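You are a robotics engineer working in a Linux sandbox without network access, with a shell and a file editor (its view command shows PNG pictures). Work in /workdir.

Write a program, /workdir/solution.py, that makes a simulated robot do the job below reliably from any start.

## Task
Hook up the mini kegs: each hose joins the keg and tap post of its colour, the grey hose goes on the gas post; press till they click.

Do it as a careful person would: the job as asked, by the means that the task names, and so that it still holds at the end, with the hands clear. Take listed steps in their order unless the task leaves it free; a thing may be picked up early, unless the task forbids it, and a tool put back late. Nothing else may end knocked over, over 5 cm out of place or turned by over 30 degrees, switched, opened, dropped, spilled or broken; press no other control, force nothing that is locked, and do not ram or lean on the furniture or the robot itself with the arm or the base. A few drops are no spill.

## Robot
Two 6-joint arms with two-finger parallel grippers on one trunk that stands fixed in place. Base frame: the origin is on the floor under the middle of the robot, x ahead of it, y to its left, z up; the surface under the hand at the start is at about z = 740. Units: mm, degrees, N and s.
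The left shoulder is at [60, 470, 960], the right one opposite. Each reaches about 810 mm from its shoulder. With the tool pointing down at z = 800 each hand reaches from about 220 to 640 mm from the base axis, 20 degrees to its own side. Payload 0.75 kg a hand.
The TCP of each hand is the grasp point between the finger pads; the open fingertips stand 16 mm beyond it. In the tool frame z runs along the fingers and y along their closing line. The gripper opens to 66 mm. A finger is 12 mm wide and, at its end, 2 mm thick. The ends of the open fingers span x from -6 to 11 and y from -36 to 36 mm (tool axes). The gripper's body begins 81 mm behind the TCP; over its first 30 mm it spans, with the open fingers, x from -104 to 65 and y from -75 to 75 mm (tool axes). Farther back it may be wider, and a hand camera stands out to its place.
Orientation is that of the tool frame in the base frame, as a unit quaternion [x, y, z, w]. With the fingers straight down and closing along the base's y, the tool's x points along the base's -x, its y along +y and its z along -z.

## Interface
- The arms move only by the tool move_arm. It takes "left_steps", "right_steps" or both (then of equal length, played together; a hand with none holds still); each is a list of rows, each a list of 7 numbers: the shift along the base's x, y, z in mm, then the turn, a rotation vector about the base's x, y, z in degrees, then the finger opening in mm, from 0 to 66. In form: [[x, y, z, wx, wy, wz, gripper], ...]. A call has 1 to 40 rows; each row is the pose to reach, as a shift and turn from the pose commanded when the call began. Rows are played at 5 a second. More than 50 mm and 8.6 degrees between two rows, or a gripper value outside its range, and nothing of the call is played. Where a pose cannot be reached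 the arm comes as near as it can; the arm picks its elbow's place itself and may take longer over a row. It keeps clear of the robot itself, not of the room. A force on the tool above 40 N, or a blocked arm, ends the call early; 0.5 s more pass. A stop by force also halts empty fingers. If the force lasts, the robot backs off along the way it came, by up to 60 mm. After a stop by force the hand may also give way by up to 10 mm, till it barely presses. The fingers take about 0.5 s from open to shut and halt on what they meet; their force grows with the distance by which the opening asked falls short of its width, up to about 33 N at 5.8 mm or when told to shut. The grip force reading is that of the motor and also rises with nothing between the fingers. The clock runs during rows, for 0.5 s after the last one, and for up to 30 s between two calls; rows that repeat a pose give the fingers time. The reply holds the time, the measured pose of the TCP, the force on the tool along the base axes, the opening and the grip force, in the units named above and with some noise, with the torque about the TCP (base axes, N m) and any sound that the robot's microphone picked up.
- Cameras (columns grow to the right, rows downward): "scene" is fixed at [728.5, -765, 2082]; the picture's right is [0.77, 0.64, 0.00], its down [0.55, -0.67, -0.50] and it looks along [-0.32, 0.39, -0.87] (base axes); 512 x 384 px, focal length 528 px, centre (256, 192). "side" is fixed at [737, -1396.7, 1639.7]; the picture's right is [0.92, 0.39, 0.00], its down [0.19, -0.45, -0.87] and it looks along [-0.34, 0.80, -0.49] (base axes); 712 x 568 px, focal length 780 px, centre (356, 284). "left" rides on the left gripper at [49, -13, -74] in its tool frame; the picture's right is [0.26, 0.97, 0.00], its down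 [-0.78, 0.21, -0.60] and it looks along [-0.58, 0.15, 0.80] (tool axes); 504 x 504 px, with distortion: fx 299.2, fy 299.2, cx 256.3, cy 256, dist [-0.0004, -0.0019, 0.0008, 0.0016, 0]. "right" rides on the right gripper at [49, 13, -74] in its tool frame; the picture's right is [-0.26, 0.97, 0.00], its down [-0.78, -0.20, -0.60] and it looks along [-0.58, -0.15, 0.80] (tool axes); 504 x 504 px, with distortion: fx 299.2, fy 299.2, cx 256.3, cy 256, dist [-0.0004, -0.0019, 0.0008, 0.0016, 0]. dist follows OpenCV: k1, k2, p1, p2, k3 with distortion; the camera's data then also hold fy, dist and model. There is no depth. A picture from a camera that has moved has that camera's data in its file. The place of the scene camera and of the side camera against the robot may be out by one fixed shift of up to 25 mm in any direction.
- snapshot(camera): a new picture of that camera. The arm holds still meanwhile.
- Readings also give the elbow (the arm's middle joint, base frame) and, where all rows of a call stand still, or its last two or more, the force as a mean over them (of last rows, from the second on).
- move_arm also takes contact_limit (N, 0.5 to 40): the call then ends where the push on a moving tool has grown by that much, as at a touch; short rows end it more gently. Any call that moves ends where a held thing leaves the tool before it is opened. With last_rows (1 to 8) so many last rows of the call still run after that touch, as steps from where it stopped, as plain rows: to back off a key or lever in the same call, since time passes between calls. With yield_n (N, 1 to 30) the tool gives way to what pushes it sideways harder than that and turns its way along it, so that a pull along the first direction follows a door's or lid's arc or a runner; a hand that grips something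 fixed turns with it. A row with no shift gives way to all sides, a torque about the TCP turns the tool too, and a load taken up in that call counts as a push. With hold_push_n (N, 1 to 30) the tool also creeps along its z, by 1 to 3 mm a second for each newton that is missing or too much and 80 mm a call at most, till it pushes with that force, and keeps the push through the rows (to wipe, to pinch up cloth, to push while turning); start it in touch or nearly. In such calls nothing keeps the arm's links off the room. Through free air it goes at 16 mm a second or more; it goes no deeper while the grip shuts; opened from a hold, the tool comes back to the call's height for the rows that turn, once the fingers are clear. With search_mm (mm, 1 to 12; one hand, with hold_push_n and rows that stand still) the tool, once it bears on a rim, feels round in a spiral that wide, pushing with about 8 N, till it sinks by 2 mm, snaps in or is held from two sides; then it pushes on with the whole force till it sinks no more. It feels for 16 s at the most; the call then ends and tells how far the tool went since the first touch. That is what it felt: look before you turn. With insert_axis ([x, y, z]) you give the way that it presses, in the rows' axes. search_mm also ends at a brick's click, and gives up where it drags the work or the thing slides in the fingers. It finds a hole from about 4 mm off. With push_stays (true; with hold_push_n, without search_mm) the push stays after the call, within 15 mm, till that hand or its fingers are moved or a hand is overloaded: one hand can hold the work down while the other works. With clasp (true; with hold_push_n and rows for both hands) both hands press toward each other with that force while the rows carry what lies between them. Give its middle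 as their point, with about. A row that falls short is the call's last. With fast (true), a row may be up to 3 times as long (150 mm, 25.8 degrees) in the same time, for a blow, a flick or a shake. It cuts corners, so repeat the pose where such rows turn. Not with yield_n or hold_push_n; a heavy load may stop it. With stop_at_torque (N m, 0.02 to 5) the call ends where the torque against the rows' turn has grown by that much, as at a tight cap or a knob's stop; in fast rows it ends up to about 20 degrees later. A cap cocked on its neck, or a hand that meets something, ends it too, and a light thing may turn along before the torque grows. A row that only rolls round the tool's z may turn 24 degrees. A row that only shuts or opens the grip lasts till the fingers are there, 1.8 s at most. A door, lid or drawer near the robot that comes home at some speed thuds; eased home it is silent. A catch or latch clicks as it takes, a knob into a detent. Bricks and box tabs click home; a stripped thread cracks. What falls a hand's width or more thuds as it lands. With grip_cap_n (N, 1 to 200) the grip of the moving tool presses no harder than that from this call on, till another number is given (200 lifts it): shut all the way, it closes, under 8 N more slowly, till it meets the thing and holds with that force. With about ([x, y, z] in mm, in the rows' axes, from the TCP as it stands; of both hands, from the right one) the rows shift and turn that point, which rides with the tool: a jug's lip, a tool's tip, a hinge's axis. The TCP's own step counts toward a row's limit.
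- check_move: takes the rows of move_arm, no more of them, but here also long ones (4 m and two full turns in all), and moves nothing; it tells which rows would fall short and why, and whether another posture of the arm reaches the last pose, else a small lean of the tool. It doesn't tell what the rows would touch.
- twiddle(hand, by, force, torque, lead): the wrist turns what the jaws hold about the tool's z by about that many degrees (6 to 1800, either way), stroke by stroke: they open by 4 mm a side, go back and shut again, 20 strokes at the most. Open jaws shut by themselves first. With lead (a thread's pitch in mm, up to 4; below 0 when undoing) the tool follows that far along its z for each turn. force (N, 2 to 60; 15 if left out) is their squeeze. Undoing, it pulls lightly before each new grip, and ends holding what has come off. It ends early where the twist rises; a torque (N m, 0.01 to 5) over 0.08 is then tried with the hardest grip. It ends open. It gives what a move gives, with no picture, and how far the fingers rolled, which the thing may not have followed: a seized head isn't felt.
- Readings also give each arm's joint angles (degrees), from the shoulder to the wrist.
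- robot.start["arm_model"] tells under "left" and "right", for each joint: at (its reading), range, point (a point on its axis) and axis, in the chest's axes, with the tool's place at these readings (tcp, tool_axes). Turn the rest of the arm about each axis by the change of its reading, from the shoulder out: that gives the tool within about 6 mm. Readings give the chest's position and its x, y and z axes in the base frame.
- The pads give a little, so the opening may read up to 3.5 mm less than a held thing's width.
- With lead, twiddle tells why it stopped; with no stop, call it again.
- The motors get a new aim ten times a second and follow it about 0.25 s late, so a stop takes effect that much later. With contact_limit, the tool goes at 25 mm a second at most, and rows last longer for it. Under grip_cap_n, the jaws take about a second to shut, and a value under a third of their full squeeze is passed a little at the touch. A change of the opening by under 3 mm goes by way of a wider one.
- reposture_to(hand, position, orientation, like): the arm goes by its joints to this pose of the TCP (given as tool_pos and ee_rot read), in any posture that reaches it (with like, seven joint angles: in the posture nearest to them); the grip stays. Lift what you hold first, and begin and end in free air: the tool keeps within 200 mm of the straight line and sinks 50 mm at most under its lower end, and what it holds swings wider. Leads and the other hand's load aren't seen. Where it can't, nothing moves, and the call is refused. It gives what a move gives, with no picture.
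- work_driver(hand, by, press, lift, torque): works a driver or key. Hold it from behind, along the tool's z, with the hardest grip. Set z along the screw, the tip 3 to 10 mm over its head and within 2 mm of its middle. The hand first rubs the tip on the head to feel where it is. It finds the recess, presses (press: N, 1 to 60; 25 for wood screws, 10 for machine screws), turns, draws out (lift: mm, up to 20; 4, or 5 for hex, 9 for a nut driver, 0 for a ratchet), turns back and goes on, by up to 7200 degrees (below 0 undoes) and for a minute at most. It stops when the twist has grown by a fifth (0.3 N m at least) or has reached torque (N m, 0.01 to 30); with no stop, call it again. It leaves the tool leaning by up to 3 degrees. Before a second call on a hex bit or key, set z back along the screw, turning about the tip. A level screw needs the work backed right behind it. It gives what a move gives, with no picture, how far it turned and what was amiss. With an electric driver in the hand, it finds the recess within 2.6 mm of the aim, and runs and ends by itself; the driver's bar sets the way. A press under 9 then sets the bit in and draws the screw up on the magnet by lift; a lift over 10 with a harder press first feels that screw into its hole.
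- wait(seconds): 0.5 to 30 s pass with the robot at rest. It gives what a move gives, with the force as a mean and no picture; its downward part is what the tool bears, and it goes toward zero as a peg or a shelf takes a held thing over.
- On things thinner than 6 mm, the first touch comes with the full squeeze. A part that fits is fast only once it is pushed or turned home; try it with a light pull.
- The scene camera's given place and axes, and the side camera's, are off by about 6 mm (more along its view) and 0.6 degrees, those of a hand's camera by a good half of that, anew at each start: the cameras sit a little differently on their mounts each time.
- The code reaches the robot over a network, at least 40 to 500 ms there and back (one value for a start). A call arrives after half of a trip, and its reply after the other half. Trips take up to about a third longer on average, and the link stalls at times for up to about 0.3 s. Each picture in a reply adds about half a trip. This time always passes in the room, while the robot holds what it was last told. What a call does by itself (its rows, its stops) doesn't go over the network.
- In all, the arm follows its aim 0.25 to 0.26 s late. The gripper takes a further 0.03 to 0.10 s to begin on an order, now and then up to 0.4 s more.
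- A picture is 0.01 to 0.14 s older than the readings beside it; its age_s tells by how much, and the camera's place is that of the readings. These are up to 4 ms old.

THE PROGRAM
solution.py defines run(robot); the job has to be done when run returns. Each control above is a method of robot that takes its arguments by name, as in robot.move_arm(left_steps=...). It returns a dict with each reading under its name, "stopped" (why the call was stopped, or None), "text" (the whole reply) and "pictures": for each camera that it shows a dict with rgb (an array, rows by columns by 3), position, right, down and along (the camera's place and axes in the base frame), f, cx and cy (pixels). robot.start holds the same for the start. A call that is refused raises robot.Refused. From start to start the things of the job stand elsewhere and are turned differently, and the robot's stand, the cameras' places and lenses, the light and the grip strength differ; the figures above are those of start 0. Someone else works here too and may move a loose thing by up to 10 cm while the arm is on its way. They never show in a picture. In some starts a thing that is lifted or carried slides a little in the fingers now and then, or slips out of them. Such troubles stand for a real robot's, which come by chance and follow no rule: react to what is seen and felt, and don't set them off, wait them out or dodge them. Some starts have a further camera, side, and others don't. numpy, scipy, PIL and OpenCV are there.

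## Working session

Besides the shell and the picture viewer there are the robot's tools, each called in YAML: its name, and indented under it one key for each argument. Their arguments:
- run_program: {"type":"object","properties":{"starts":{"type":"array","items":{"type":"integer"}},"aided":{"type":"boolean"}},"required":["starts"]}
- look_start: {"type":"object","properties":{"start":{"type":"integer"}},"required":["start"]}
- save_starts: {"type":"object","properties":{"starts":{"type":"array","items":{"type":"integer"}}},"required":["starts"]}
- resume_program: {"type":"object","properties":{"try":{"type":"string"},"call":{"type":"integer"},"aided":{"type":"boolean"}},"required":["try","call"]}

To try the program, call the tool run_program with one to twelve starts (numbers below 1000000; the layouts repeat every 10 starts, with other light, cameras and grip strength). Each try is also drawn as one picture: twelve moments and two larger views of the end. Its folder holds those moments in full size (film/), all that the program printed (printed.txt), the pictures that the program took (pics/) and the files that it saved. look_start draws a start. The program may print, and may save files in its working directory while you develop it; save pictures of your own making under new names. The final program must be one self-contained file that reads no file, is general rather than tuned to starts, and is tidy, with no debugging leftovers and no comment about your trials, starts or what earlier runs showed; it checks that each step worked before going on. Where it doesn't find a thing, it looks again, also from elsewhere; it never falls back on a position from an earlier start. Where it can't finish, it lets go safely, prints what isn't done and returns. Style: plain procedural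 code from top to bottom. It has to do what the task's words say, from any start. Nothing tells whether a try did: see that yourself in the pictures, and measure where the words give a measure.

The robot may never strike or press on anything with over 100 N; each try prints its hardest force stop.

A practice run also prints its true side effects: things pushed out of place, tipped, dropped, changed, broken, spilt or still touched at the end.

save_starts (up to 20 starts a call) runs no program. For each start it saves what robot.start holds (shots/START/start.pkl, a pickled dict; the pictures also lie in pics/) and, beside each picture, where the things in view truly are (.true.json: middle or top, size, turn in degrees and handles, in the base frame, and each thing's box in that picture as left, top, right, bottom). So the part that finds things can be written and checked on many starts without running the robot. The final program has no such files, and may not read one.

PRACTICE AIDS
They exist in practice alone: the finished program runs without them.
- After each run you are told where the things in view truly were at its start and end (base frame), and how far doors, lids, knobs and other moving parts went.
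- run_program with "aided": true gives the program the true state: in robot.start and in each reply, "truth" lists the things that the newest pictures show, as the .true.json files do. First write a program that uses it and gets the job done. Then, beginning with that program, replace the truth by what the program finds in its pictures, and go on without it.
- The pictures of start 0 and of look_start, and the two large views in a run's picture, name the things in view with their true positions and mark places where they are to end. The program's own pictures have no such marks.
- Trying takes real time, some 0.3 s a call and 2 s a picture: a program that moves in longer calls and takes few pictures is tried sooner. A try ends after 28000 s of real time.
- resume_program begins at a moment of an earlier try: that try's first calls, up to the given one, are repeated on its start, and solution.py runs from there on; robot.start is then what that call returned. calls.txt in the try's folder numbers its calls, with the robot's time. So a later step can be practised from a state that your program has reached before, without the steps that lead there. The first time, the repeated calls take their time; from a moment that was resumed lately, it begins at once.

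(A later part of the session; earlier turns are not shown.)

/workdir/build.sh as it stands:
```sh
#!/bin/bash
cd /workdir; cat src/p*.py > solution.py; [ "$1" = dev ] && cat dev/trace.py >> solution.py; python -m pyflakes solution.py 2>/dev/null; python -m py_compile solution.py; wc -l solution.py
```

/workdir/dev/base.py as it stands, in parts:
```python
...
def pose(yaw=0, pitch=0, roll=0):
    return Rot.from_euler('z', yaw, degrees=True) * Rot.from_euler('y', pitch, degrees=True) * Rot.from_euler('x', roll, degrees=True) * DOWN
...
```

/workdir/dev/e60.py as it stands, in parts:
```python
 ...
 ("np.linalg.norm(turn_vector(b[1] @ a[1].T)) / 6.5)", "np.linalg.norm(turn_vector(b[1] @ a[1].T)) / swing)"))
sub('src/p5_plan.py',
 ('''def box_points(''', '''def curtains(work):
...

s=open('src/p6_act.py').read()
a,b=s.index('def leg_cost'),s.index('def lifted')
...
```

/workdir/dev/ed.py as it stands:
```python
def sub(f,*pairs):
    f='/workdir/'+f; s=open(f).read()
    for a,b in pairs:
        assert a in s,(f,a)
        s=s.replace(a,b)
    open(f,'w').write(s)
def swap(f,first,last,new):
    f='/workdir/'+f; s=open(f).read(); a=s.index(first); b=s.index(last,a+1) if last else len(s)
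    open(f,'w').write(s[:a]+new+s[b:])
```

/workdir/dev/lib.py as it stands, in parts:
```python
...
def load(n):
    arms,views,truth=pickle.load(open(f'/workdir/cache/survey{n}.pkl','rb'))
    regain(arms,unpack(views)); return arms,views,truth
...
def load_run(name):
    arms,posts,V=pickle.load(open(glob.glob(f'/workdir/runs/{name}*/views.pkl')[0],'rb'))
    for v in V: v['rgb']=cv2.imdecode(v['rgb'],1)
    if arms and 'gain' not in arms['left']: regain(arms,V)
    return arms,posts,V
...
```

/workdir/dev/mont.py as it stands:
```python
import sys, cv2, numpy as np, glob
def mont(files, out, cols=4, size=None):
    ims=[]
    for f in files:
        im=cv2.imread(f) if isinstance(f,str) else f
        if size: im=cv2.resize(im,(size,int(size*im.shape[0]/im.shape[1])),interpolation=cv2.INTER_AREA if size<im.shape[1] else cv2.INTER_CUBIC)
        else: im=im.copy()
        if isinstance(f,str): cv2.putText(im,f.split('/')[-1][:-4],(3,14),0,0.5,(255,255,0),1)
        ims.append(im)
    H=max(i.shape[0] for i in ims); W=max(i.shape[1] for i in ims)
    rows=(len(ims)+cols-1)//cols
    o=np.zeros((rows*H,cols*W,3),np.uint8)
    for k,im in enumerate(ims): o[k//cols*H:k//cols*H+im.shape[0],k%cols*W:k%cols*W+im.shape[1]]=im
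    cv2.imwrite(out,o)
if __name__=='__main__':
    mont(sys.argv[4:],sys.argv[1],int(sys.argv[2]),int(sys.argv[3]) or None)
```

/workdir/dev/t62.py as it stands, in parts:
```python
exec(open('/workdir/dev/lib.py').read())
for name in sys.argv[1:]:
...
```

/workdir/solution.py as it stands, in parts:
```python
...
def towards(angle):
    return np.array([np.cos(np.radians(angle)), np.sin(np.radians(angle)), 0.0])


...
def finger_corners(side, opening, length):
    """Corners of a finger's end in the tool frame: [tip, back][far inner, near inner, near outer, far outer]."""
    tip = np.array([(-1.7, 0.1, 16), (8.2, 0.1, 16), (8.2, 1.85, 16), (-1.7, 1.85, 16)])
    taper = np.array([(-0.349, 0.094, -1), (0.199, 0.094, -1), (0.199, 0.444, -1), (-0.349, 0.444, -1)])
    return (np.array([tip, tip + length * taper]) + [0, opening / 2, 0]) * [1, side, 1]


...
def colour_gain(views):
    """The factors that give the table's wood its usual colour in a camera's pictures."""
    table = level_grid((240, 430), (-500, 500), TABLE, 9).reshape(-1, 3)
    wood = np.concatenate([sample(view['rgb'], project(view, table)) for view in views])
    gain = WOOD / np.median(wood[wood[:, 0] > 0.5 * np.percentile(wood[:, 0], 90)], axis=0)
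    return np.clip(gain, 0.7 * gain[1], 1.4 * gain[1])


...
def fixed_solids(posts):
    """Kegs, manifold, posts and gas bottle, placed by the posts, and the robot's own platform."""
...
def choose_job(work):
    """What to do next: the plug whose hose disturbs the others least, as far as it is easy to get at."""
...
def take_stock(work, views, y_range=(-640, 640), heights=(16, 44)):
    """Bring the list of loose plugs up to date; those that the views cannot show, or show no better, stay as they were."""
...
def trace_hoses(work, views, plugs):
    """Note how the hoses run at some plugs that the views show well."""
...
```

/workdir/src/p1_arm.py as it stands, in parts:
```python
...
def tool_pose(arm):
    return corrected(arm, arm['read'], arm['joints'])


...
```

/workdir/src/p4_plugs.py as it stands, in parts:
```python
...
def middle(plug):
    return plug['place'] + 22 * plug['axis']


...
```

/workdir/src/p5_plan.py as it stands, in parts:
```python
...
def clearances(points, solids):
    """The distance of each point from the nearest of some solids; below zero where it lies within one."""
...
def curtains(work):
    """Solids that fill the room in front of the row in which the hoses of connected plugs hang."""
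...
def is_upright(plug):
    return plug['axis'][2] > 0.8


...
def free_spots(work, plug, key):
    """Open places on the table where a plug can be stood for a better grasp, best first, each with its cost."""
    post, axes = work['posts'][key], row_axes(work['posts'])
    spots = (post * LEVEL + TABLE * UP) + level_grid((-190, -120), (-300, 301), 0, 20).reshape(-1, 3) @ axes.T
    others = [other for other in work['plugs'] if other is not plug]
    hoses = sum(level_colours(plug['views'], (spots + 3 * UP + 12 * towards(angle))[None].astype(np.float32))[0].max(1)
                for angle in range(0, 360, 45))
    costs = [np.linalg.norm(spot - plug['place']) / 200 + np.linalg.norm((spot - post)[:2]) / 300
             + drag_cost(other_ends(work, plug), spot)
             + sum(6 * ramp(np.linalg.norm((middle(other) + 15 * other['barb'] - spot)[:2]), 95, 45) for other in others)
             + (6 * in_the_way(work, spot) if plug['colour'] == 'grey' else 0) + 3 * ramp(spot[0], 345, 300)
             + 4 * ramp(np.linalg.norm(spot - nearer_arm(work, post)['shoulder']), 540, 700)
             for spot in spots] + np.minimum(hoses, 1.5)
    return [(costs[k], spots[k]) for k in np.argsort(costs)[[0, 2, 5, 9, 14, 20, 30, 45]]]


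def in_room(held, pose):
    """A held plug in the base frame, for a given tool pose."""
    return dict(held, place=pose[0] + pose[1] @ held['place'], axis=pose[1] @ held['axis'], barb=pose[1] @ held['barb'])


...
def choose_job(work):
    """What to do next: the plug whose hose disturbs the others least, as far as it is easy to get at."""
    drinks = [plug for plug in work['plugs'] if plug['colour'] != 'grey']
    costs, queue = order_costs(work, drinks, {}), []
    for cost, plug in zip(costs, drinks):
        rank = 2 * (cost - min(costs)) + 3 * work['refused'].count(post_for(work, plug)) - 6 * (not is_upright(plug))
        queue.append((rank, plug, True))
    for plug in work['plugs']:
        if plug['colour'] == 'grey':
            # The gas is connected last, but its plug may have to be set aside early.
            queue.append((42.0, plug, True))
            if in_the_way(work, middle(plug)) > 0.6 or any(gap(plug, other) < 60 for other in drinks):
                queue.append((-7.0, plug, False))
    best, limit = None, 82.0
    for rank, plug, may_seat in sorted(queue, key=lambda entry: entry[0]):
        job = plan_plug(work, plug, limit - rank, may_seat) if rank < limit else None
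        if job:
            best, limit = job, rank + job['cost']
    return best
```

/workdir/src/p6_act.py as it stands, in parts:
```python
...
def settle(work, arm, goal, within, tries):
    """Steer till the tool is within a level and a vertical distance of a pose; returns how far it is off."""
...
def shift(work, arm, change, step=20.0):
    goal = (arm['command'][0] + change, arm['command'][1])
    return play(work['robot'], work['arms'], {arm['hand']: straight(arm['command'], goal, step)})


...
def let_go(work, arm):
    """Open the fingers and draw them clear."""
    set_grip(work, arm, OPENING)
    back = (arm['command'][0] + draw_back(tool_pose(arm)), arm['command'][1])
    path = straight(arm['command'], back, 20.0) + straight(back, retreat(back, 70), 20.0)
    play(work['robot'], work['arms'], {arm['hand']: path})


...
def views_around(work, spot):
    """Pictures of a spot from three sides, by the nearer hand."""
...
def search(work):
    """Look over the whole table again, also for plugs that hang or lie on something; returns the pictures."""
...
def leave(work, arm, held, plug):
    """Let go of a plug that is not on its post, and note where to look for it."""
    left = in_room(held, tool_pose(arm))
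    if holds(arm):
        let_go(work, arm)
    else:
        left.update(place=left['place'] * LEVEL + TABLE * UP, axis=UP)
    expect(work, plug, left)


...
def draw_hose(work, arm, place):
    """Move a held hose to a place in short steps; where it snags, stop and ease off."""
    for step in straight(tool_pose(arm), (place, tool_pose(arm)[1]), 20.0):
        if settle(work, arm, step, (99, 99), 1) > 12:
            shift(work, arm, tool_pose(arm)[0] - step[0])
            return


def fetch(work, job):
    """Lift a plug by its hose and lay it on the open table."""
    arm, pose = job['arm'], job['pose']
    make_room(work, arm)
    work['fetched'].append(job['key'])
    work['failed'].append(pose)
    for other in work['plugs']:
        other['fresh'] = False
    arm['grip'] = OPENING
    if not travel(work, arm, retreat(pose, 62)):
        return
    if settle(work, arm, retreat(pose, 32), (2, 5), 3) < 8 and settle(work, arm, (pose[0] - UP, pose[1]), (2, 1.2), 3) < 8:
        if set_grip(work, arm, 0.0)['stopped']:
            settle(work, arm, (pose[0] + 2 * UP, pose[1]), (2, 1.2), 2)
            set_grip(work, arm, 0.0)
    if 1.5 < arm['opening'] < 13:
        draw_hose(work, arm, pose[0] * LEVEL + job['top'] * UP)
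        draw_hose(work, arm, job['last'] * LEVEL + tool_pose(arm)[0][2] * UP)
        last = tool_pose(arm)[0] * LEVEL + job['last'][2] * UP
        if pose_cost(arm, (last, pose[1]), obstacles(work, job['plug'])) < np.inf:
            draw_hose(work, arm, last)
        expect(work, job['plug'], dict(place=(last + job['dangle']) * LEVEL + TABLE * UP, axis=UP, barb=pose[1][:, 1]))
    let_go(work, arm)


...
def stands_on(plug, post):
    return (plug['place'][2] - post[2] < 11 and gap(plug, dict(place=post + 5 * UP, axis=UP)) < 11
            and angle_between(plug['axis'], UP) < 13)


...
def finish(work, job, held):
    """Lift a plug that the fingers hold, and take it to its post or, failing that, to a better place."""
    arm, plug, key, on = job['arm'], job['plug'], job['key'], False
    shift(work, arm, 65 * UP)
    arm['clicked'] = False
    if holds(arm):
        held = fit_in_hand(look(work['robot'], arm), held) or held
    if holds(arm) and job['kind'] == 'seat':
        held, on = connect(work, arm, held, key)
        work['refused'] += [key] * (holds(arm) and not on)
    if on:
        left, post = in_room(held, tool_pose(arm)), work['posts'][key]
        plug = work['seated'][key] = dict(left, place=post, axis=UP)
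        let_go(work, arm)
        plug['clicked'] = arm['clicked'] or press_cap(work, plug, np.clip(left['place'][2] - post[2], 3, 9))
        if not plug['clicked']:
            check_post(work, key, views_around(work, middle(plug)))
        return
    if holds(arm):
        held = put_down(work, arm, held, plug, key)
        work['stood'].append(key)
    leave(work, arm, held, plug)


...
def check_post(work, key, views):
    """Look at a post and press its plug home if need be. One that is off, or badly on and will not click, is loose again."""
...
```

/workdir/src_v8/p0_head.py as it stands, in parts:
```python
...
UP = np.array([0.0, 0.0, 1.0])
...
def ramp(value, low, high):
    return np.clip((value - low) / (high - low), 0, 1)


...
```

View /workdir/v/a.png

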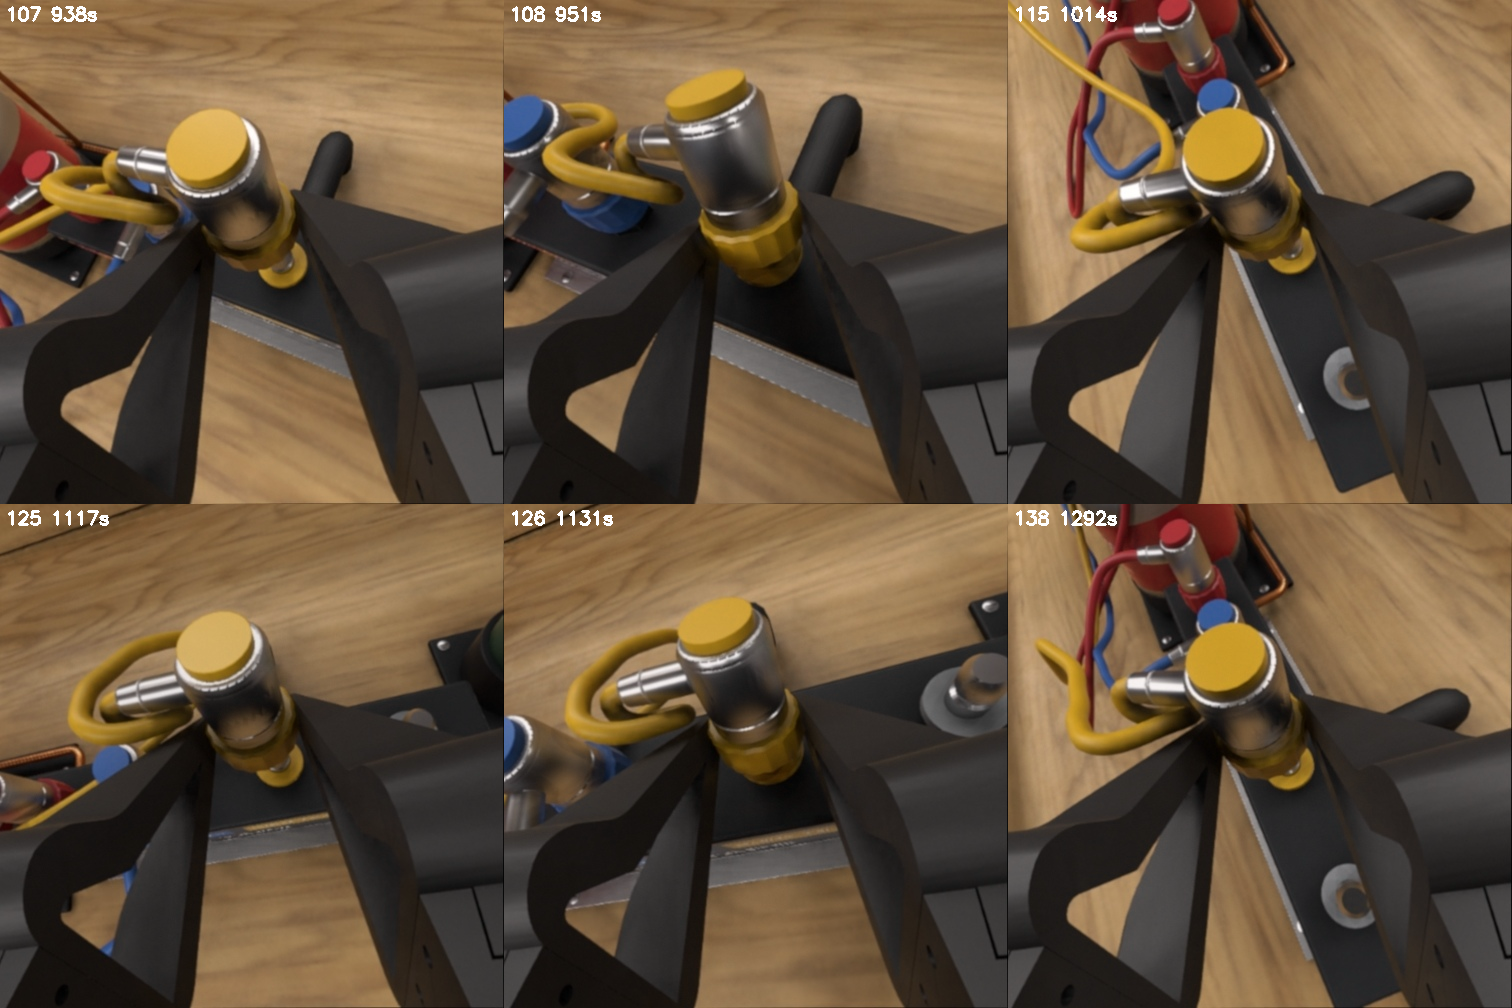

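```bash
cd /workdir && cat > /tmp/e.py <<'EOF'
import sys; sys.path.insert(0,'/workdir/dev')
from ed import *
sub('src/p6_act.py',
("""    arm, plug, key, on = job['arm'], job['plug'], job['key'], False
    shift(work, arm, 65 * UP)
    arm['clicked'] = False
""", """    arm, plug, key, post, on = job['arm'], job['plug'], job['key'], work['posts'][job['key']], False
    if shift(work, arm, 65 * UP)['stopped'] and stands_on(plug, post):
        # A plug that stays on its post against a pull is fast.
        work['seated'][key] = dict(plug, place=post, axis=UP, clicked=True)
        let_go(work, arm)
        check_post(work, key, views_around(work, middle(plug)))
        return
    arm['clicked'] = False
"""),
("left, post = in_room(held, tool_pose(arm)), work['posts'][key]\n", "left = in_room(held, tool_pose(arm))\n"),
("""    if 1.5 < arm['opening'] < 13:
        draw_hose(""", """    if 1.5 < arm['opening'] < 13:
        settle(work, arm, (pose[0] + 8 * UP, pose[1]), (4, 3), 2)
        draw_hose("""))
sub('src/p5_plan.py',
("""                for angle in range(0, 360, 45))
    costs =""", """                for angle in range(0, 360, 45))
    hanging = ramp(clearances(spots + 60 * UP, curtains(work)), 50, -25) if work['seated'] else 0
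    costs ="""),
("for spot in spots] + np.minimum(hoses, 1.5)", "for spot in spots] + np.minimum(hoses, 1.5) + 2 * hanging"),
("- 6 * (not is_upright(plug))", "- 9 * (not is_upright(plug))"))
EOF
python /tmp/e.py && ./build.sh; grep -h "draw \[" runs/05[0-7]*/dbg.txt | awk '{print}' | python -c "
import sys,re
n=0;b=0
for l in sys.stdin:
    m=re.search(r'off \[(.*?)\]',l); v=[float(x) for x in m[1].split()]
    n+=1; b+=max(map(abs,v))>25
print(n,b)"; cat dev/t62.py
```

```text
2061 solution.py
122 8
exec(open('/workdir/dev/lib.py').read())
for name in sys.argv[1:]:
    arms,posts,V=load_run(name)
    work=dict(robot=None,arms=arms,posts=posts,fixed=fixed_solids(posts),plugs=[],seated={},wrenched=[],snags=[],failed=[],stood=[],slid=[],fetched=[],refused=[])
    for a in arms.values(): a.update(stops=0,snags=0)
    take_stock(work,V[:20])
    for n in (20,23):
        views=V[n:n+3]; y=np.mean([v['camera'][0][1] for v in views])
        take_stock(work,views,(y-170,y+170))
        trace_hoses(work,views,[p for p in work['plugs'] if any(p['views'][0] is v for v in views)])
    print([(a['colour'],b['colour'],k,o,int(al)) for a,b,k,o,al in wedged_hoses(work)])
    t=time.time(); j=plan_wrench(work); print(j and (j['key'],j['cost'],j['grasp'],j['twists'],j['anchor']['grasp'],j['anchor']['key']),time.time()-t)
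```

```bash
cd /workdir && cat > dev/t65.py <<'EOF'
exec(open('/workdir/dev/lib.py').read())
arms,posts,V=load_run('057_start280')
work=dict(robot=None,arms=arms,posts=posts,fixed=fixed_solids(posts),plugs=[],seated={},wrenched=[],snags=[],failed=[],stood=[],slid=[],fetched=[],refused=[])
for a in arms.values(): a.update(stops=0,snags=0)
for k in [('tap','red'),('keg','red'),('tap','blue'),('keg','blue'),('keg','yellow')]:
    work['seated'][k]=dict(colour=k[1],place=posts[k],axis=UP,barb=towards(180),clicked=True)
views=V[65:68]; take_stock(work,views); trace_hoses(work,views,work['plugs'])
j=choose_job(work); print(j['kind'],j['key'],j['cost'],j['pose'][0],j.get('last'))
print(finger_corners(1,45,30))
print(colour_gain([v for v in V[:20] if v['hand']=='left']),arms['left']['gain'])
EOF
python dev/t65.py; cp solution.py sol_round1.py
```

```text
seat ('tap', 'yellow') 13.921920677302682 [ 327.4 -114.5  769.3] None
[[[ -1.7  22.6  16. ]
  [  8.2  22.6  16. ]
  [  8.2  24.4  16. ]
  [ -1.7  24.4  16. ]]

 [[-12.2  25.4 -14. ]
  [ 14.2  25.4 -14. ]
  [ 14.2  37.7 -14. ]
  [-12.2  37.7 -14. ]]]
[1.1 1.1 1.1] [1.  1.1 1. ]
```

run_program:
  starts: [301,312,323,334,345,356]

```text
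start 301: the program ran to its end; ended at 707 s after 368 calls; force stops 0; side effects: none; picture: runs/058_start301/film.png
truly, at the start (base frame, mm): yellow hose middle [257.0, -33.0, 752.0]; yellow hose plug middle [304.0, 233.0, 762.0], turned -93.0 degrees; yellow hose plug middle [305.0, -327.0, 762.0], turned -129.0 degrees; red hose middle [385.0, 161.0, 750.0]; red hose plug middle [430.0, 357.0, 762.0], turned 163.0 degrees; red hose plug middle [362.0, -146.0, 762.0], turned -177.0 degrees; blue hose middle [394.0, 91.0, 755.0]; blue hose plug middle [354.0, 342.0, 762.0], turned 149.0 degrees; blue hose plug middle [445.0, -201.0, 762.0], turned -114.0 degrees; grey gas hose middle [477.0, -469.0, 800.0]; grey hose plug middle [332.0, -435.0, 762.0], turned 59.0 degrees
truly, at the end (base frame, mm): yellow hose middle [436.0, -58.0, 842.0]; yellow hose plug middle [530.0, 142.0, 941.0], turned -107.0 degrees; yellow hose plug middle [530.0, -261.0, 845.0], turned -75.0 degrees; red hose middle [415.0, -20.0, 820.0]; red hose plug middle [531.0, 13.0, 941.0], turned -127.0 degrees; red hose plug middle [530.0, -120.0, 845.0], turned -93.0 degrees; blue hose middle [464.0, 46.0, 850.0]; blue hose plug middle [534.0, 265.0, 941.0], turned -13.0 degrees; blue hose plug middle [530.0, -192.0, 845.0], turned -67.0 degrees; grey gas hose middle [486.0, -421.0, 829.0]; grey hose plug middle [531.0, -332.0, 845.0], turned -60.0 degrees
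All plugs have clicked home.

start 312: the program ran to its end; ended at 876 s after 452 calls; force stops 0; side effects: none; picture: runs/058_start312/film.png
truly, at the start (base frame, mm): yellow hose middle [310.0, -6.0, 756.0]; yellow hose plug middle [304.0, 281.0, 762.0], turned -74.0 degrees; yellow hose plug middle [314.0, -280.0, 762.0], turned 85.0 degrees; red hose middle [325.0, 227.0, 749.0]; red hose plug middle [321.0, 504.0, 762.0], turned 5.0 degrees; red hose plug middle [362.0, 161.0, 762.0], turned 19.0 degrees; blue hose middle [382.0, 20.0, 752.0]; blue hose plug middle [420.0, 282.0, 762.0], turned -83.0 degrees; blue hose plug middle [465.0, -248.0, 762.0], turned -111.0 degrees; grey gas hose middle [507.0, -373.0, 800.0]; grey hose plug middle [409.0, -282.0, 762.0], turned 84.0 degrees
truly, at the end (base frame, mm): yellow hose middle [429.0, -8.0, 864.0]; yellow hose plug middle [531.0, 193.0, 940.0], turned -125.0 degrees; yellow hose plug middle [533.0, -206.0, 845.0], turned -154.0 degrees; red hose middle [484.0, 42.0, 851.0]; red hose plug middle [530.0, 63.0, 942.0], turned -119.0 degrees; red hose plug middle [533.0, -67.0, 846.0], turned -156.0 degrees; blue hose middle [478.0, 89.0, 884.0]; blue hose plug middle [530.0, 321.0, 941.0], turned -107.0 degrees; blue hose plug middle [530.0, -140.0, 845.0], turned -88.0 degrees; grey gas hose middle [487.0, -382.0, 834.0]; grey hose plug middle [533.0, -284.0, 845.0], turned -28.0 degrees
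All plugs have clicked home.

start 323: the program ran to its end; ended at 766 s after 400 calls; force stops 0; side effects: none; picture: runs/058_start323/film.png
truly, at the start (base frame, mm): yellow hose middle [311.0, -130.0, 754.0]; yellow hose plug middle [306.0, 178.0, 763.0], turned -32.0 degrees; yellow hose plug middle [312.0, -382.0, 762.0], turned 38.0 degrees; red hose middle [356.0, 92.0, 754.0]; red hose plug middle [305.0, 346.0, 762.0], turned -95.0 degrees; red hose plug middle [462.0, -202.0, 763.0], turned -153.0 degrees; blue hose middle [422.0, 4.0, 757.0]; blue hose plug middle [358.0, 289.0, 763.0], turned 79.0 degrees; blue hose plug middle [450.0, -257.0, 762.0], turned 5.0 degrees; grey gas hose middle [463.0, -397.0, 816.0]; grey hose plug middle [452.0, -301.0, 762.0], turned -123.0 degrees
truly, at the end (base frame, mm): yellow hose middle [442.0, -98.0, 856.0]; yellow hose plug middle [531.0, 93.0, 941.0], turned -124.0 degrees; yellow hose plug middle [534.0, -306.0, 845.0], turned -170.0 degrees; red hose middle [412.0, -25.0, 852.0]; red hose plug middle [532.0, -37.0, 942.0], turned -149.0 degrees; red hose plug middle [529.0, -169.0, 846.0], turned -103.0 degrees; blue hose middle [474.0, -31.0, 870.0]; blue hose plug middle [536.0, 215.0, 941.0], turned 6.0 degrees; blue hose plug middle [531.0, -243.0, 845.0], turned -58.0 degrees; grey gas hose middle [482.0, -441.0, 832.0]; grey hose plug middle [530.0, -378.0, 845.0], turned -118.0 degrees
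All plugs have clicked home.

start 334: the program ran to its end; ended at 1144 s after 543 calls; force stops 2, the hardest at 40 N; side effects: none; picture: runs/058_start334/film.png
truly, at the start (base frame, mm): yellow hose middle [371.0, -222.0, 752.0]; yellow hose plug middle [455.0, -46.0, 762.0], turned 162.0 degrees; yellow hose plug middle [276.0, -471.0, 762.0], turned 81.0 degrees; red hose middle [350.0, -154.0, 751.0]; red hose plug middle [367.0, 143.0, 762.0], turned 7.0 degrees; red hose plug middle [362.0, -413.0, 762.0], turned -113.0 degrees; blue hose middle [391.0, -193.0, 749.0]; blue hose plug middle [422.0, 79.0, 762.0], turned -40.0 degrees; blue hose plug middle [423.0, -475.0, 763.0], turned -151.0 degrees; grey gas hose middle [477.0, -480.0, 819.0]; grey hose plug middle [457.0, -389.0, 762.0], turned -150.0 degrees
truly, at the end (base frame, mm): yellow hose middle [467.0, -246.0, 830.0]; yellow hose plug middle [532.0, -14.0, 941.0], turned -37.0 degrees; yellow hose plug middle [531.0, -406.0, 846.0], turned -126.0 degrees; red hose middle [423.0, -162.0, 827.0]; red hose plug middle [530.0, -140.0, 941.0], turned -93.0 degrees; red hose plug middle [531.0, -271.0, 845.0], turned -81.0 degrees; blue hose middle [487.0, -158.0, 875.0]; blue hose plug middle [531.0, 116.0, 941.0], turned -51.0 degrees; blue hose plug middle [531.0, -344.0, 847.0], turned -51.0 degrees; grey gas hose middle [550.0, -515.0, 845.0]; grey hose plug middle [530.0, -478.0, 845.0], turned -112.0 degrees
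All plugs have clicked home.

start 345: the program ran to its end; ended at 750 s after 426 calls; force stops 0; side effects: none; picture: runs/058_start345/film.png
truly, at the start (base frame, mm): yellow hose middle [280.0, -115.0, 749.0]; yellow hose plug middle [311.0, 178.0, 762.0], turned 25.0 degrees; yellow hose plug middle [304.0, -378.0, 762.0], turned -109.0 degrees; red hose middle [395.0, -34.0, 751.0]; red hose plug middle [372.0, 247.0, 762.0], turned 90.0 degrees; red hose plug middle [408.0, -287.0, 762.0], turned -42.0 degrees; blue hose middle [455.0, 59.0, 753.0]; blue hose plug middle [358.0, 290.0, 762.0], turned 101.0 degrees; blue hose plug middle [450.0, -248.0, 762.0], turned 178.0 degrees; grey gas hose middle [519.0, -472.0, 801.0]; grey hose plug middle [425.0, -395.0, 762.0], turned 100.0 degrees
truly, at the end (base frame, mm): yellow hose middle [432.0, -108.0, 848.0]; yellow hose plug middle [530.0, 90.0, 941.0], turned -89.0 degrees; yellow hose plug middle [530.0, -312.0, 845.0], turned -71.0 degrees; red hose middle [438.0, -78.0, 830.0]; red hose plug middle [535.0, -45.0, 941.0], turned 6.0 degrees; red hose plug middle [531.0, -173.0, 845.0], turned -46.0 degrees; blue hose middle [442.0, 6.0, 841.0]; blue hose plug middle [530.0, 218.0, 941.0], turned -71.0 degrees; blue hose plug middle [530.0, -238.0, 845.0], turned -116.0 degrees; grey gas hose middle [485.0, -477.0, 835.0]; grey hose plug middle [532.0, -383.0, 846.0], turned -29.0 degrees
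All plugs have clicked home.

start 356: the program ran to its end; ended at 794 s after 394 calls; force stops 0; side effects: none; picture: runs/058_start356/film.png
truly, at the start (base frame, mm): yellow hose middle [293.0, 34.0, 754.0]; yellow hose plug middle [305.0, 286.0, 762.0], turned -137.0 degrees; yellow hose plug middle [354.0, -250.0, 762.0], turned -97.0 degrees; red hose middle [398.0, 120.0, 750.0]; red hose plug middle [413.0, 376.0, 762.0], turned 120.0 degrees; red hose plug middle [418.0, -134.0, 762.0], turned -40.0 degrees; blue hose middle [415.0, 36.0, 761.0]; blue hose plug middle [425.0, 285.0, 762.0], turned -149.0 degrees; blue hose plug middle [427.0, -273.0, 763.0], turned 165.0 degrees; grey gas hose middle [407.0, -320.0, 846.0]; grey hose plug middle [297.0, -253.0, 763.0], turned -96.0 degrees
truly, at the end (base frame, mm): yellow hose middle [474.0, 5.0, 858.0]; yellow hose plug middle [533.0, 186.0, 942.0], turned -19.0 degrees; yellow hose plug middle [530.0, -212.0, 845.0], turned -69.0 degrees; red hose middle [492.0, 32.0, 834.0]; red hose plug middle [535.0, 55.0, 941.0], turned -3.0 degrees; red hose plug middle [538.0, -67.0, 845.0], turned 136.0 degrees; blue hose middle [481.0, 88.0, 868.0]; blue hose plug middle [532.0, 323.0, 941.0], turned -135.0 degrees; blue hose plug middle [530.0, -140.0, 845.0], turned -95.0 degrees; grey gas hose middle [561.0, -298.0, 882.0]; grey hose plug middle [534.0, -285.0, 846.0], turned 1.0 degrees
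All plugs have clicked home.
```

View /workdir/runs/058_start334/film.png

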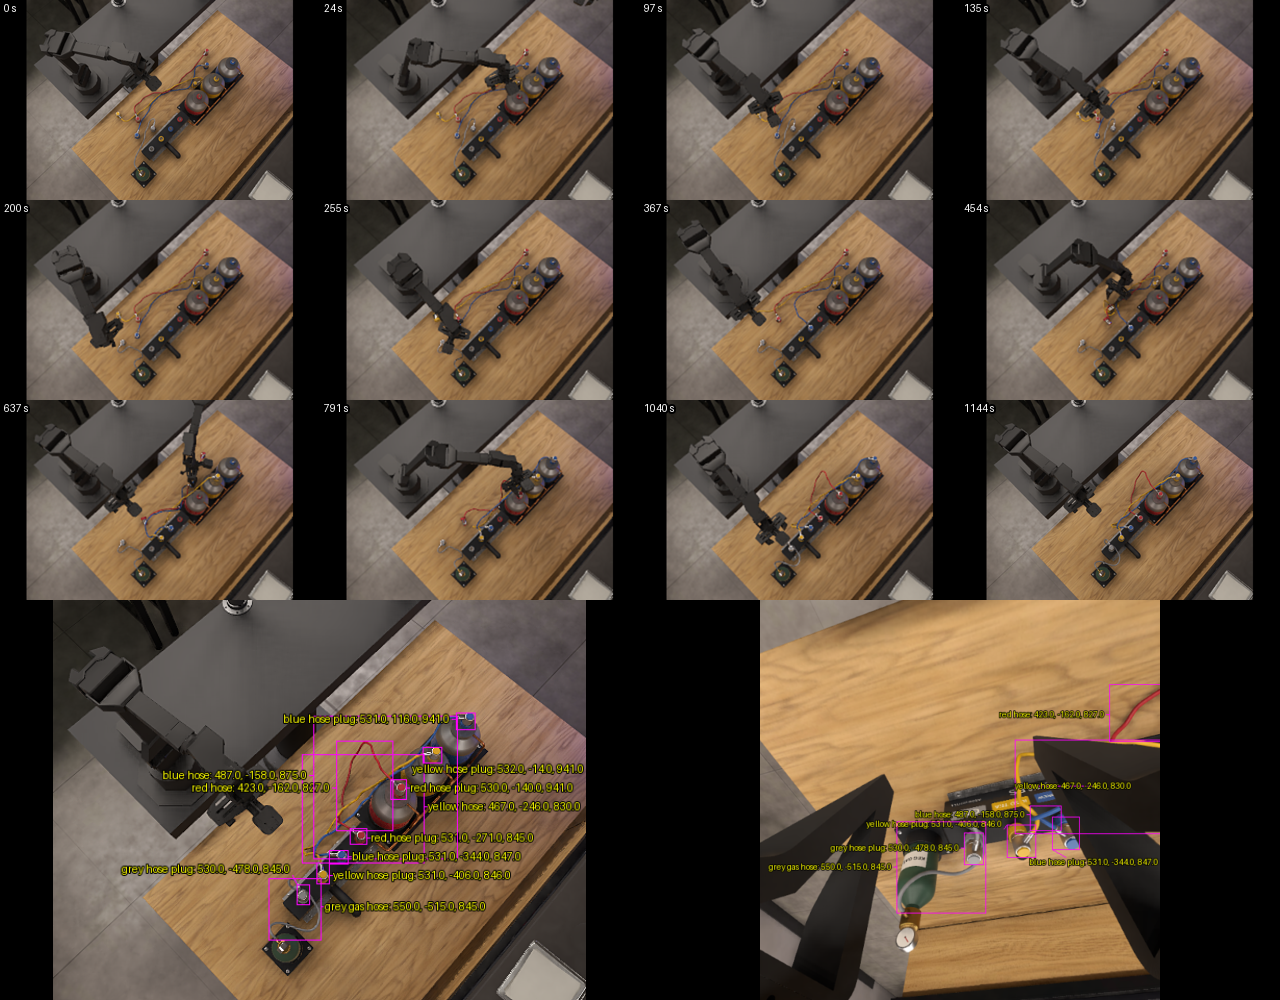

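```bash
cd /workdir; head -5 runs/058_start334/calls.txt | cut -c1-300; grep -ciE "snap\b|click" runs/058_start334/calls.txt; grep -iE "stop|pop|thud" runs/058_start334/calls.txt | cut -c1-250 | head; ls runs/058_start334/pics | tail -5
```

```text
1 4.0 s move_arm
2 4.3 s snapshot
3 4.7 s snapshot
4 8.6 s move_arm
5 8.9 s snapshot
0
587_right.png
590_left.json
590_left.png
592_left.json
592_left.png
```

```bash
cd /workdir && cat > dev/t66.py <<'EOF'
import sys,glob,json,cv2,numpy as np
run=sys.argv[1]; p=np.array(eval(sys.argv[2]),float); half=float(sys.argv[3]); sel=eval(sys.argv[4])
ims=[]
for f in sorted(glob.glob('/workdir/runs/%s/pics/*.json'%run),key=lambda f:int(f.split('/')[-1].split('_')[0])):
    j=json.load(open(f)); 
    if 'scene' in f or 'side' in f: continue
    R=np.array([j['right'],j['down'],j['along']]); l=R@(p-j['position'])
    if l[2]<40 or np.linalg.norm(l)>380: continue
    px=l[:2]/l[2]*j['f']+[j['cx'],j['cy']]
    if px.min()<20 or px[0]>484 or px[1]>380: continue
    k=150/(j['f']/l[2]*half); im=cv2.warpAffine(cv2.imread(f[:-4]+'png'),np.array([[k,0,150-px[0]*k],[0,k,150-px[1]*k]]),(300,300),flags=cv2.INTER_CUBIC)
    cv2.putText(im,f.split('/')[-1][:-5],(4,16),0,.5,(255,255,255),1); ims.append(im)
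print(len(ims)); ims=ims[sel]
while len(ims)%4: ims.append(ims[0]*0)
cv2.imwrite('/workdir/v/a.png',np.vstack([np.hstack(ims[i:i+4]) for i in range(0,len(ims),4)]))
EOF
python dev/t66.py 058_start334 534,-341,845 70 "slice(-8,None)"
```

```text
34
```

View /workdir/v/a.png

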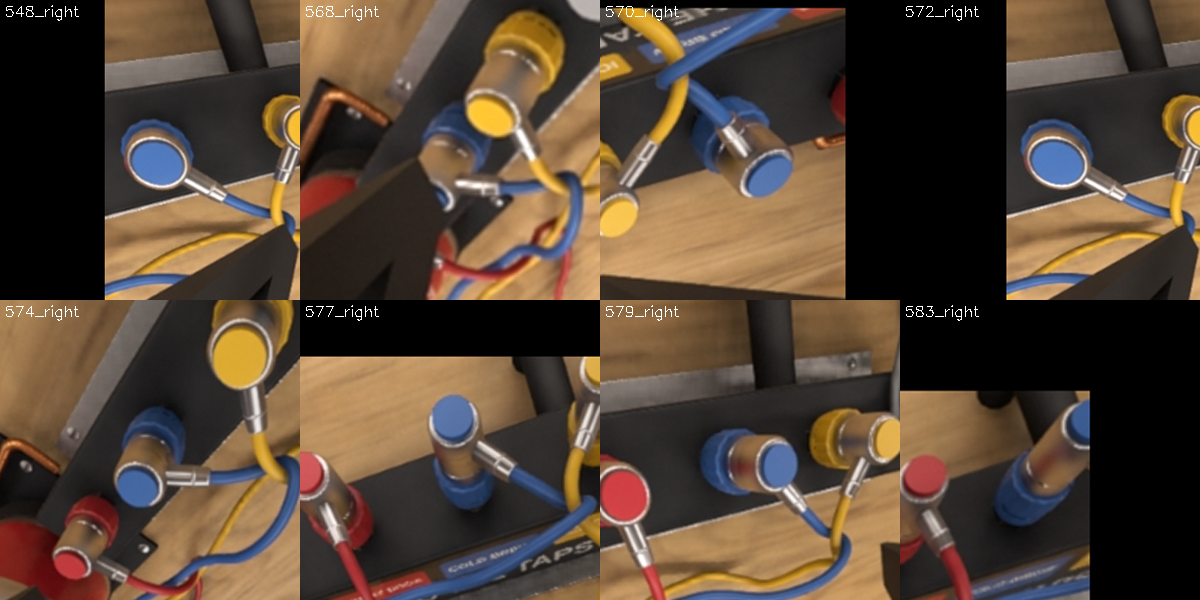

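run_program:
  starts: [367,378,389,390,403,414]

```text
start 367: the program ran to its end; ended at 684 s after 336 calls; force stops 0; side effects: none; picture: runs/059_start367/film.png
truly, at the start (base frame, mm): yellow hose middle [333.0, -23.0, 749.0]; yellow hose plug middle [323.0, 275.0, 762.0], turned -8.0 degrees; yellow hose plug middle [453.0, -290.0, 762.0], turned -138.0 degrees; red hose middle [336.0, -67.0, 754.0]; red hose plug middle [366.0, 243.0, 763.0], turned -18.0 degrees; red hose plug middle [363.0, -317.0, 762.0], turned -58.0 degrees; blue hose middle [475.0, 190.0, 754.0]; blue hose plug middle [419.0, 465.0, 762.0], turned 74.0 degrees; blue hose plug middle [432.0, -76.0, 762.0], turned 83.0 degrees; grey gas hose middle [417.0, -448.0, 821.0]; grey hose plug middle [343.0, -393.0, 762.0], turned -111.0 degrees
truly, at the end (base frame, mm): yellow hose middle [435.0, -67.0, 835.0]; yellow hose plug middle [530.0, 92.0, 941.0], turned -104.0 degrees; yellow hose plug middle [531.0, -307.0, 845.0], turned -133.0 degrees; red hose middle [423.0, -47.0, 835.0]; red hose plug middle [531.0, -36.0, 941.0], turned -134.0 degrees; red hose plug middle [532.0, -174.0, 845.0], turned -43.0 degrees; blue hose middle [447.0, -7.0, 848.0]; blue hose plug middle [530.0, 219.0, 941.0], turned -73.0 degrees; blue hose plug middle [531.0, -238.0, 845.0], turned -122.0 degrees; grey gas hose middle [510.0, -446.0, 824.0]; grey hose plug middle [531.0, -377.0, 845.0], turned -120.0 degrees
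All plugs have clicked home.

start 378: the program ran to its end; ended at 770 s after 389 calls; force stops 0; side effects: none; picture: runs/059_start378/film.png
truly, at the start (base frame, mm): yellow hose middle [382.0, -1.0, 759.0]; yellow hose plug middle [312.0, 153.0, 762.0], turned 171.0 degrees; yellow hose plug middle [310.0, -285.0, 762.0], turned 136.0 degrees; red hose middle [360.0, -74.0, 753.0]; red hose plug middle [367.0, 241.0, 763.0], turned 4.0 degrees; red hose plug middle [364.0, -317.0, 762.0], turned -13.0 degrees; blue hose middle [400.0, -197.0, 751.0]; blue hose plug middle [441.0, 44.0, 763.0], turned -12.0 degrees; blue hose plug middle [451.0, -256.0, 763.0], turned 90.0 degrees; grey gas hose middle [526.0, -500.0, 801.0]; grey hose plug middle [462.0, -392.0, 762.0], turned 43.0 degrees
truly, at the end (base frame, mm): yellow hose middle [445.0, -91.0, 850.0]; yellow hose plug middle [536.0, 84.0, 941.0], turned 3.0 degrees; yellow hose plug middle [532.0, -306.0, 845.0], turned -150.0 degrees; red hose middle [434.0, -45.0, 844.0]; red hose plug middle [531.0, -36.0, 941.0], turned -134.0 degrees; red hose plug middle [534.0, -175.0, 845.0], turned -10.0 degrees; blue hose middle [495.0, 28.0, 882.0]; blue hose plug middle [532.0, 223.0, 941.0], turned -137.0 degrees; blue hose plug middle [531.0, -239.0, 845.0], turned -101.0 degrees; grey gas hose middle [478.0, -465.0, 833.0]; grey hose plug middle [531.0, -382.0, 845.0], turned -63.0 degrees
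All plugs have clicked home.

start 389: the program ran to its end; ended at 739 s after 401 calls; force stops 0; side effects: none; picture: runs/059_start389/film.png
truly, at the start (base frame, mm): yellow hose middle [275.0, 25.0, 749.0]; yellow hose plug middle [351.0, 308.0, 762.0], turned -33.0 degrees; yellow hose plug middle [349.0, -247.0, 762.0], turned -126.0 degrees; red hose middle [298.0, 136.0, 753.0]; red hose plug middle [277.0, 430.0, 762.0], turned 59.0 degrees; red hose plug middle [322.0, -131.0, 762.0], turned -78.0 degrees; blue hose middle [420.0, 116.0, 751.0]; blue hose plug middle [427.0, 287.0, 762.0], turned 153.0 degrees; blue hose plug middle [447.0, -148.0, 762.0], turned -154.0 degrees; grey gas hose middle [453.0, -341.0, 809.0]; grey hose plug middle [453.0, -266.0, 762.0], turned -112.0 degrees
truly, at the end (base frame, mm): yellow hose middle [451.0, -34.0, 842.0]; yellow hose plug middle [536.0, 185.0, 941.0], turned 13.0 degrees; yellow hose plug middle [530.0, -210.0, 845.0], turned -89.0 degrees; red hose middle [504.0, 36.0, 826.0]; red hose plug middle [530.0, 61.0, 942.0], turned -99.0 degrees; red hose plug middle [535.0, -65.0, 846.0], turned -180.0 degrees; blue hose middle [446.0, 75.0, 844.0]; blue hose plug middle [533.0, 316.0, 941.0], turned -29.0 degrees; blue hose plug middle [530.0, -140.0, 845.0], turned -94.0 degrees; grey gas hose middle [483.0, -345.0, 832.0]; grey hose plug middle [530.0, -279.0, 845.0], turned -106.0 degrees
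All plugs have clicked home.

start 390: the program ran to its end; ended at 1458 s after 808 calls; force stops 0; side effects: none; picture: runs/059_start390/film.png
truly, at the start (base frame, mm): yellow hose middle [305.0, -104.0, 753.0]; yellow hose plug middle [301.0, 207.0, 763.0], turned -25.0 degrees; yellow hose plug middle [304.0, -352.0, 763.0], turned 31.0 degrees; red hose middle [299.0, 1.0, 757.0]; red hose plug middle [313.0, 250.0, 762.0], turned -124.0 degrees; red hose plug middle [320.0, -308.0, 763.0], turned 160.0 degrees; blue hose middle [407.0, -65.0, 752.0]; blue hose plug middle [379.0, 185.0, 762.0], turned 120.0 degrees; blue hose plug middle [377.0, -372.0, 764.0], turned 159.0 degrees; grey gas hose middle [432.0, -476.0, 806.0]; grey hose plug middle [347.0, -365.0, 766.0], turned 57.0 degrees
truly, at the end (base frame, mm): yellow hose middle [412.0, -98.0, 871.0]; yellow hose plug middle [480.0, 91.0, 941.0], turned -104.0 degrees; yellow hose plug middle [484.0, -306.0, 845.0], turned -180.0 degrees; red hose middle [365.0, -142.0, 848.0]; red hose plug middle [481.0, -39.0, 941.0], turned -105.0 degrees; red hose plug middle [481.0, -168.0, 846.0], turned -128.0 degrees; blue hose middle [399.0, -20.0, 849.0]; blue hose plug middle [484.0, 215.0, 941.0], turned -4.0 degrees; blue hose plug middle [480.0, -240.0, 845.0], turned -89.0 degrees; grey gas hose middle [455.0, -407.0, 834.0]; grey hose plug middle [482.0, -376.0, 845.0], turned -135.0 degrees
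All plugs have clicked home.

start 403: the program ran to its end; ended at 738 s after 386 calls; force stops 0; side effects: none; picture: runs/059_start403/film.png
truly, at the start (base frame, mm): yellow hose middle [311.0, -130.0, 754.0]; yellow hose plug middle [306.0, 178.0, 763.0], turned -32.0 degrees; yellow hose plug middle [312.0, -382.0, 762.0], turned 38.0 degrees; red hose middle [356.0, 92.0, 754.0]; red hose plug middle [305.0, 346.0, 762.0], turned -95.0 degrees; red hose plug middle [462.0, -202.0, 763.0], turned -153.0 degrees; blue hose middle [422.0, 4.0, 757.0]; blue hose plug middle [358.0, 289.0, 763.0], turned 79.0 degrees; blue hose plug middle [450.0, -257.0, 762.0], turned 5.0 degrees; grey gas hose middle [463.0, -397.0, 816.0]; grey hose plug middle [452.0, -301.0, 762.0], turned -123.0 degrees
truly, at the end (base frame, mm): yellow hose middle [453.0, -101.0, 838.0]; yellow hose plug middle [530.0, 91.0, 941.0], turned -108.0 degrees; yellow hose plug middle [534.0, -306.0, 845.0], turned -168.0 degrees; red hose middle [492.0, -44.0, 873.0]; red hose plug middle [535.0, -45.0, 941.0], turned 7.0 degrees; red hose plug middle [537.0, -166.0, 845.0], turned 154.0 degrees; blue hose middle [472.0, -25.0, 863.0]; blue hose plug middle [535.0, 215.0, 941.0], turned 3.0 degrees; blue hose plug middle [539.0, -238.0, 845.0], turned 121.0 degrees; grey gas hose middle [482.0, -448.0, 831.0]; grey hose plug middle [530.0, -379.0, 846.0], turned -105.0 degrees
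All plugs have clicked home.

start 414: the program ran to its end; ended at 2243 s after 1313 calls; force stops 6, the hardest at 40 N; side effects: none; picture: runs/059_start414/film.png
truly, at the start (base frame, mm): yellow hose middle [371.0, -222.0, 752.0]; yellow hose plug middle [455.0, -46.0, 762.0], turned 162.0 degrees; yellow hose plug middle [275.0, -471.0, 762.0], turned 81.0 degrees; red hose middle [350.0, -154.0, 751.0]; red hose plug middle [367.0, 143.0, 762.0], turned 7.0 degrees; red hose plug middle [362.0, -413.0, 762.0], turned -113.0 degrees; blue hose middle [390.0, -193.0, 749.0]; blue hose plug middle [422.0, 78.0, 762.0], turned -40.0 degrees; blue hose plug middle [422.0, -475.0, 763.0], turned -151.0 degrees; grey gas hose middle [477.0, -480.0, 819.0]; grey hose plug middle [457.0, -389.0, 762.0], turned -150.0 degrees
truly, at the end (base frame, mm): yellow hose middle [478.0, -264.0, 866.0]; yellow hose plug middle [531.0, -13.0, 941.0], turned -54.0 degrees; yellow hose plug middle [531.0, -413.0, 847.0], turned -52.0 degrees; red hose middle [517.0, -178.0, 853.0]; red hose plug middle [529.0, -270.0, 846.0], turned -89.0 degrees; red hose plug middle [496.0, -211.0, 759.0], turned -11.0 degrees; blue hose middle [473.0, -59.0, 872.0]; blue hose plug middle [534.0, 124.0, 941.0], turned -162.0 degrees; blue hose plug middle [532.0, -337.0, 845.0], turned -133.0 degrees; grey gas hose middle [501.0, -509.0, 843.0]; grey hose plug middle [531.0, -477.0, 845.0], turned -121.0 degrees
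red keg: not hooked up
```

View /workdir/runs/059_start414/film.png

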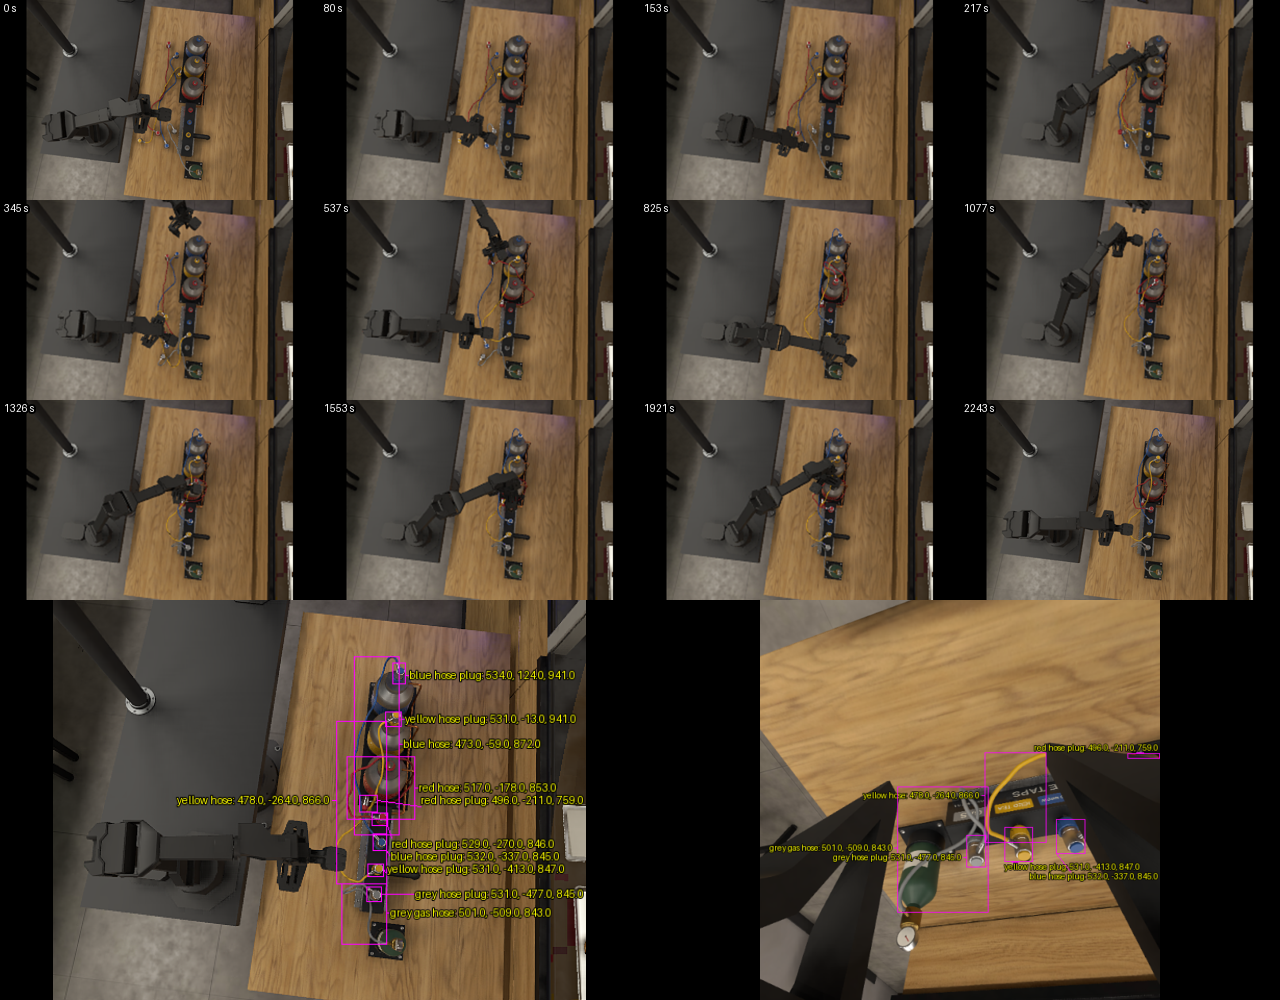

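```bash
cd /workdir; cp -r src src_round1; cat > dev/t67.py <<'EOF'
import sys,glob,json,cv2,numpy as np
run=sys.argv[1]
snaps=[(int(l.split()[0]),float(l.split()[1])) for l in open('/workdir/runs/%s/calls.txt'%run) if 'snapshot' in l]
F=[f for f in sorted(glob.glob('/workdir/runs/%s/pics/*.json'%run),key=lambda f:int(f.split('/')[-1].split('_')[0])) if not f.split('/')[-1].startswith('000')]
print(len(snaps),len(F))
a,b,low=float(sys.argv[2]),float(sys.argv[3]),float(sys.argv[4])
ims=[]
for (c,t),f in zip(snaps,F):
    j=json.load(open(f))
    if a<=t<=b and j['position'][2]<low:
        im=cv2.resize(cv2.imread(f[:-4]+'png')[:400],(252,200),interpolation=cv2.INTER_AREA)
        cv2.putText(im,'%ds c%d %s'%(t,c,f.split('_')[-1][0]),(3,14),0,.5,(255,255,255),1); cv2.putText(im,'%d %d %d'%tuple(j['position']),(3,195),0,.45,(0,255,255),1); ims.append(im)
print(len(ims)); ims=ims[:36]
while len(ims)%6: ims.append(ims[0]*0)
cv2.imwrite('/workdir/v/a.png',np.vstack([np.hstack(ims[i:i+6]) for i in range(0,len(ims),6)]))
EOF
python dev/t67.py 059_start414 80 1300 1035
```

```text
446 446
46
```

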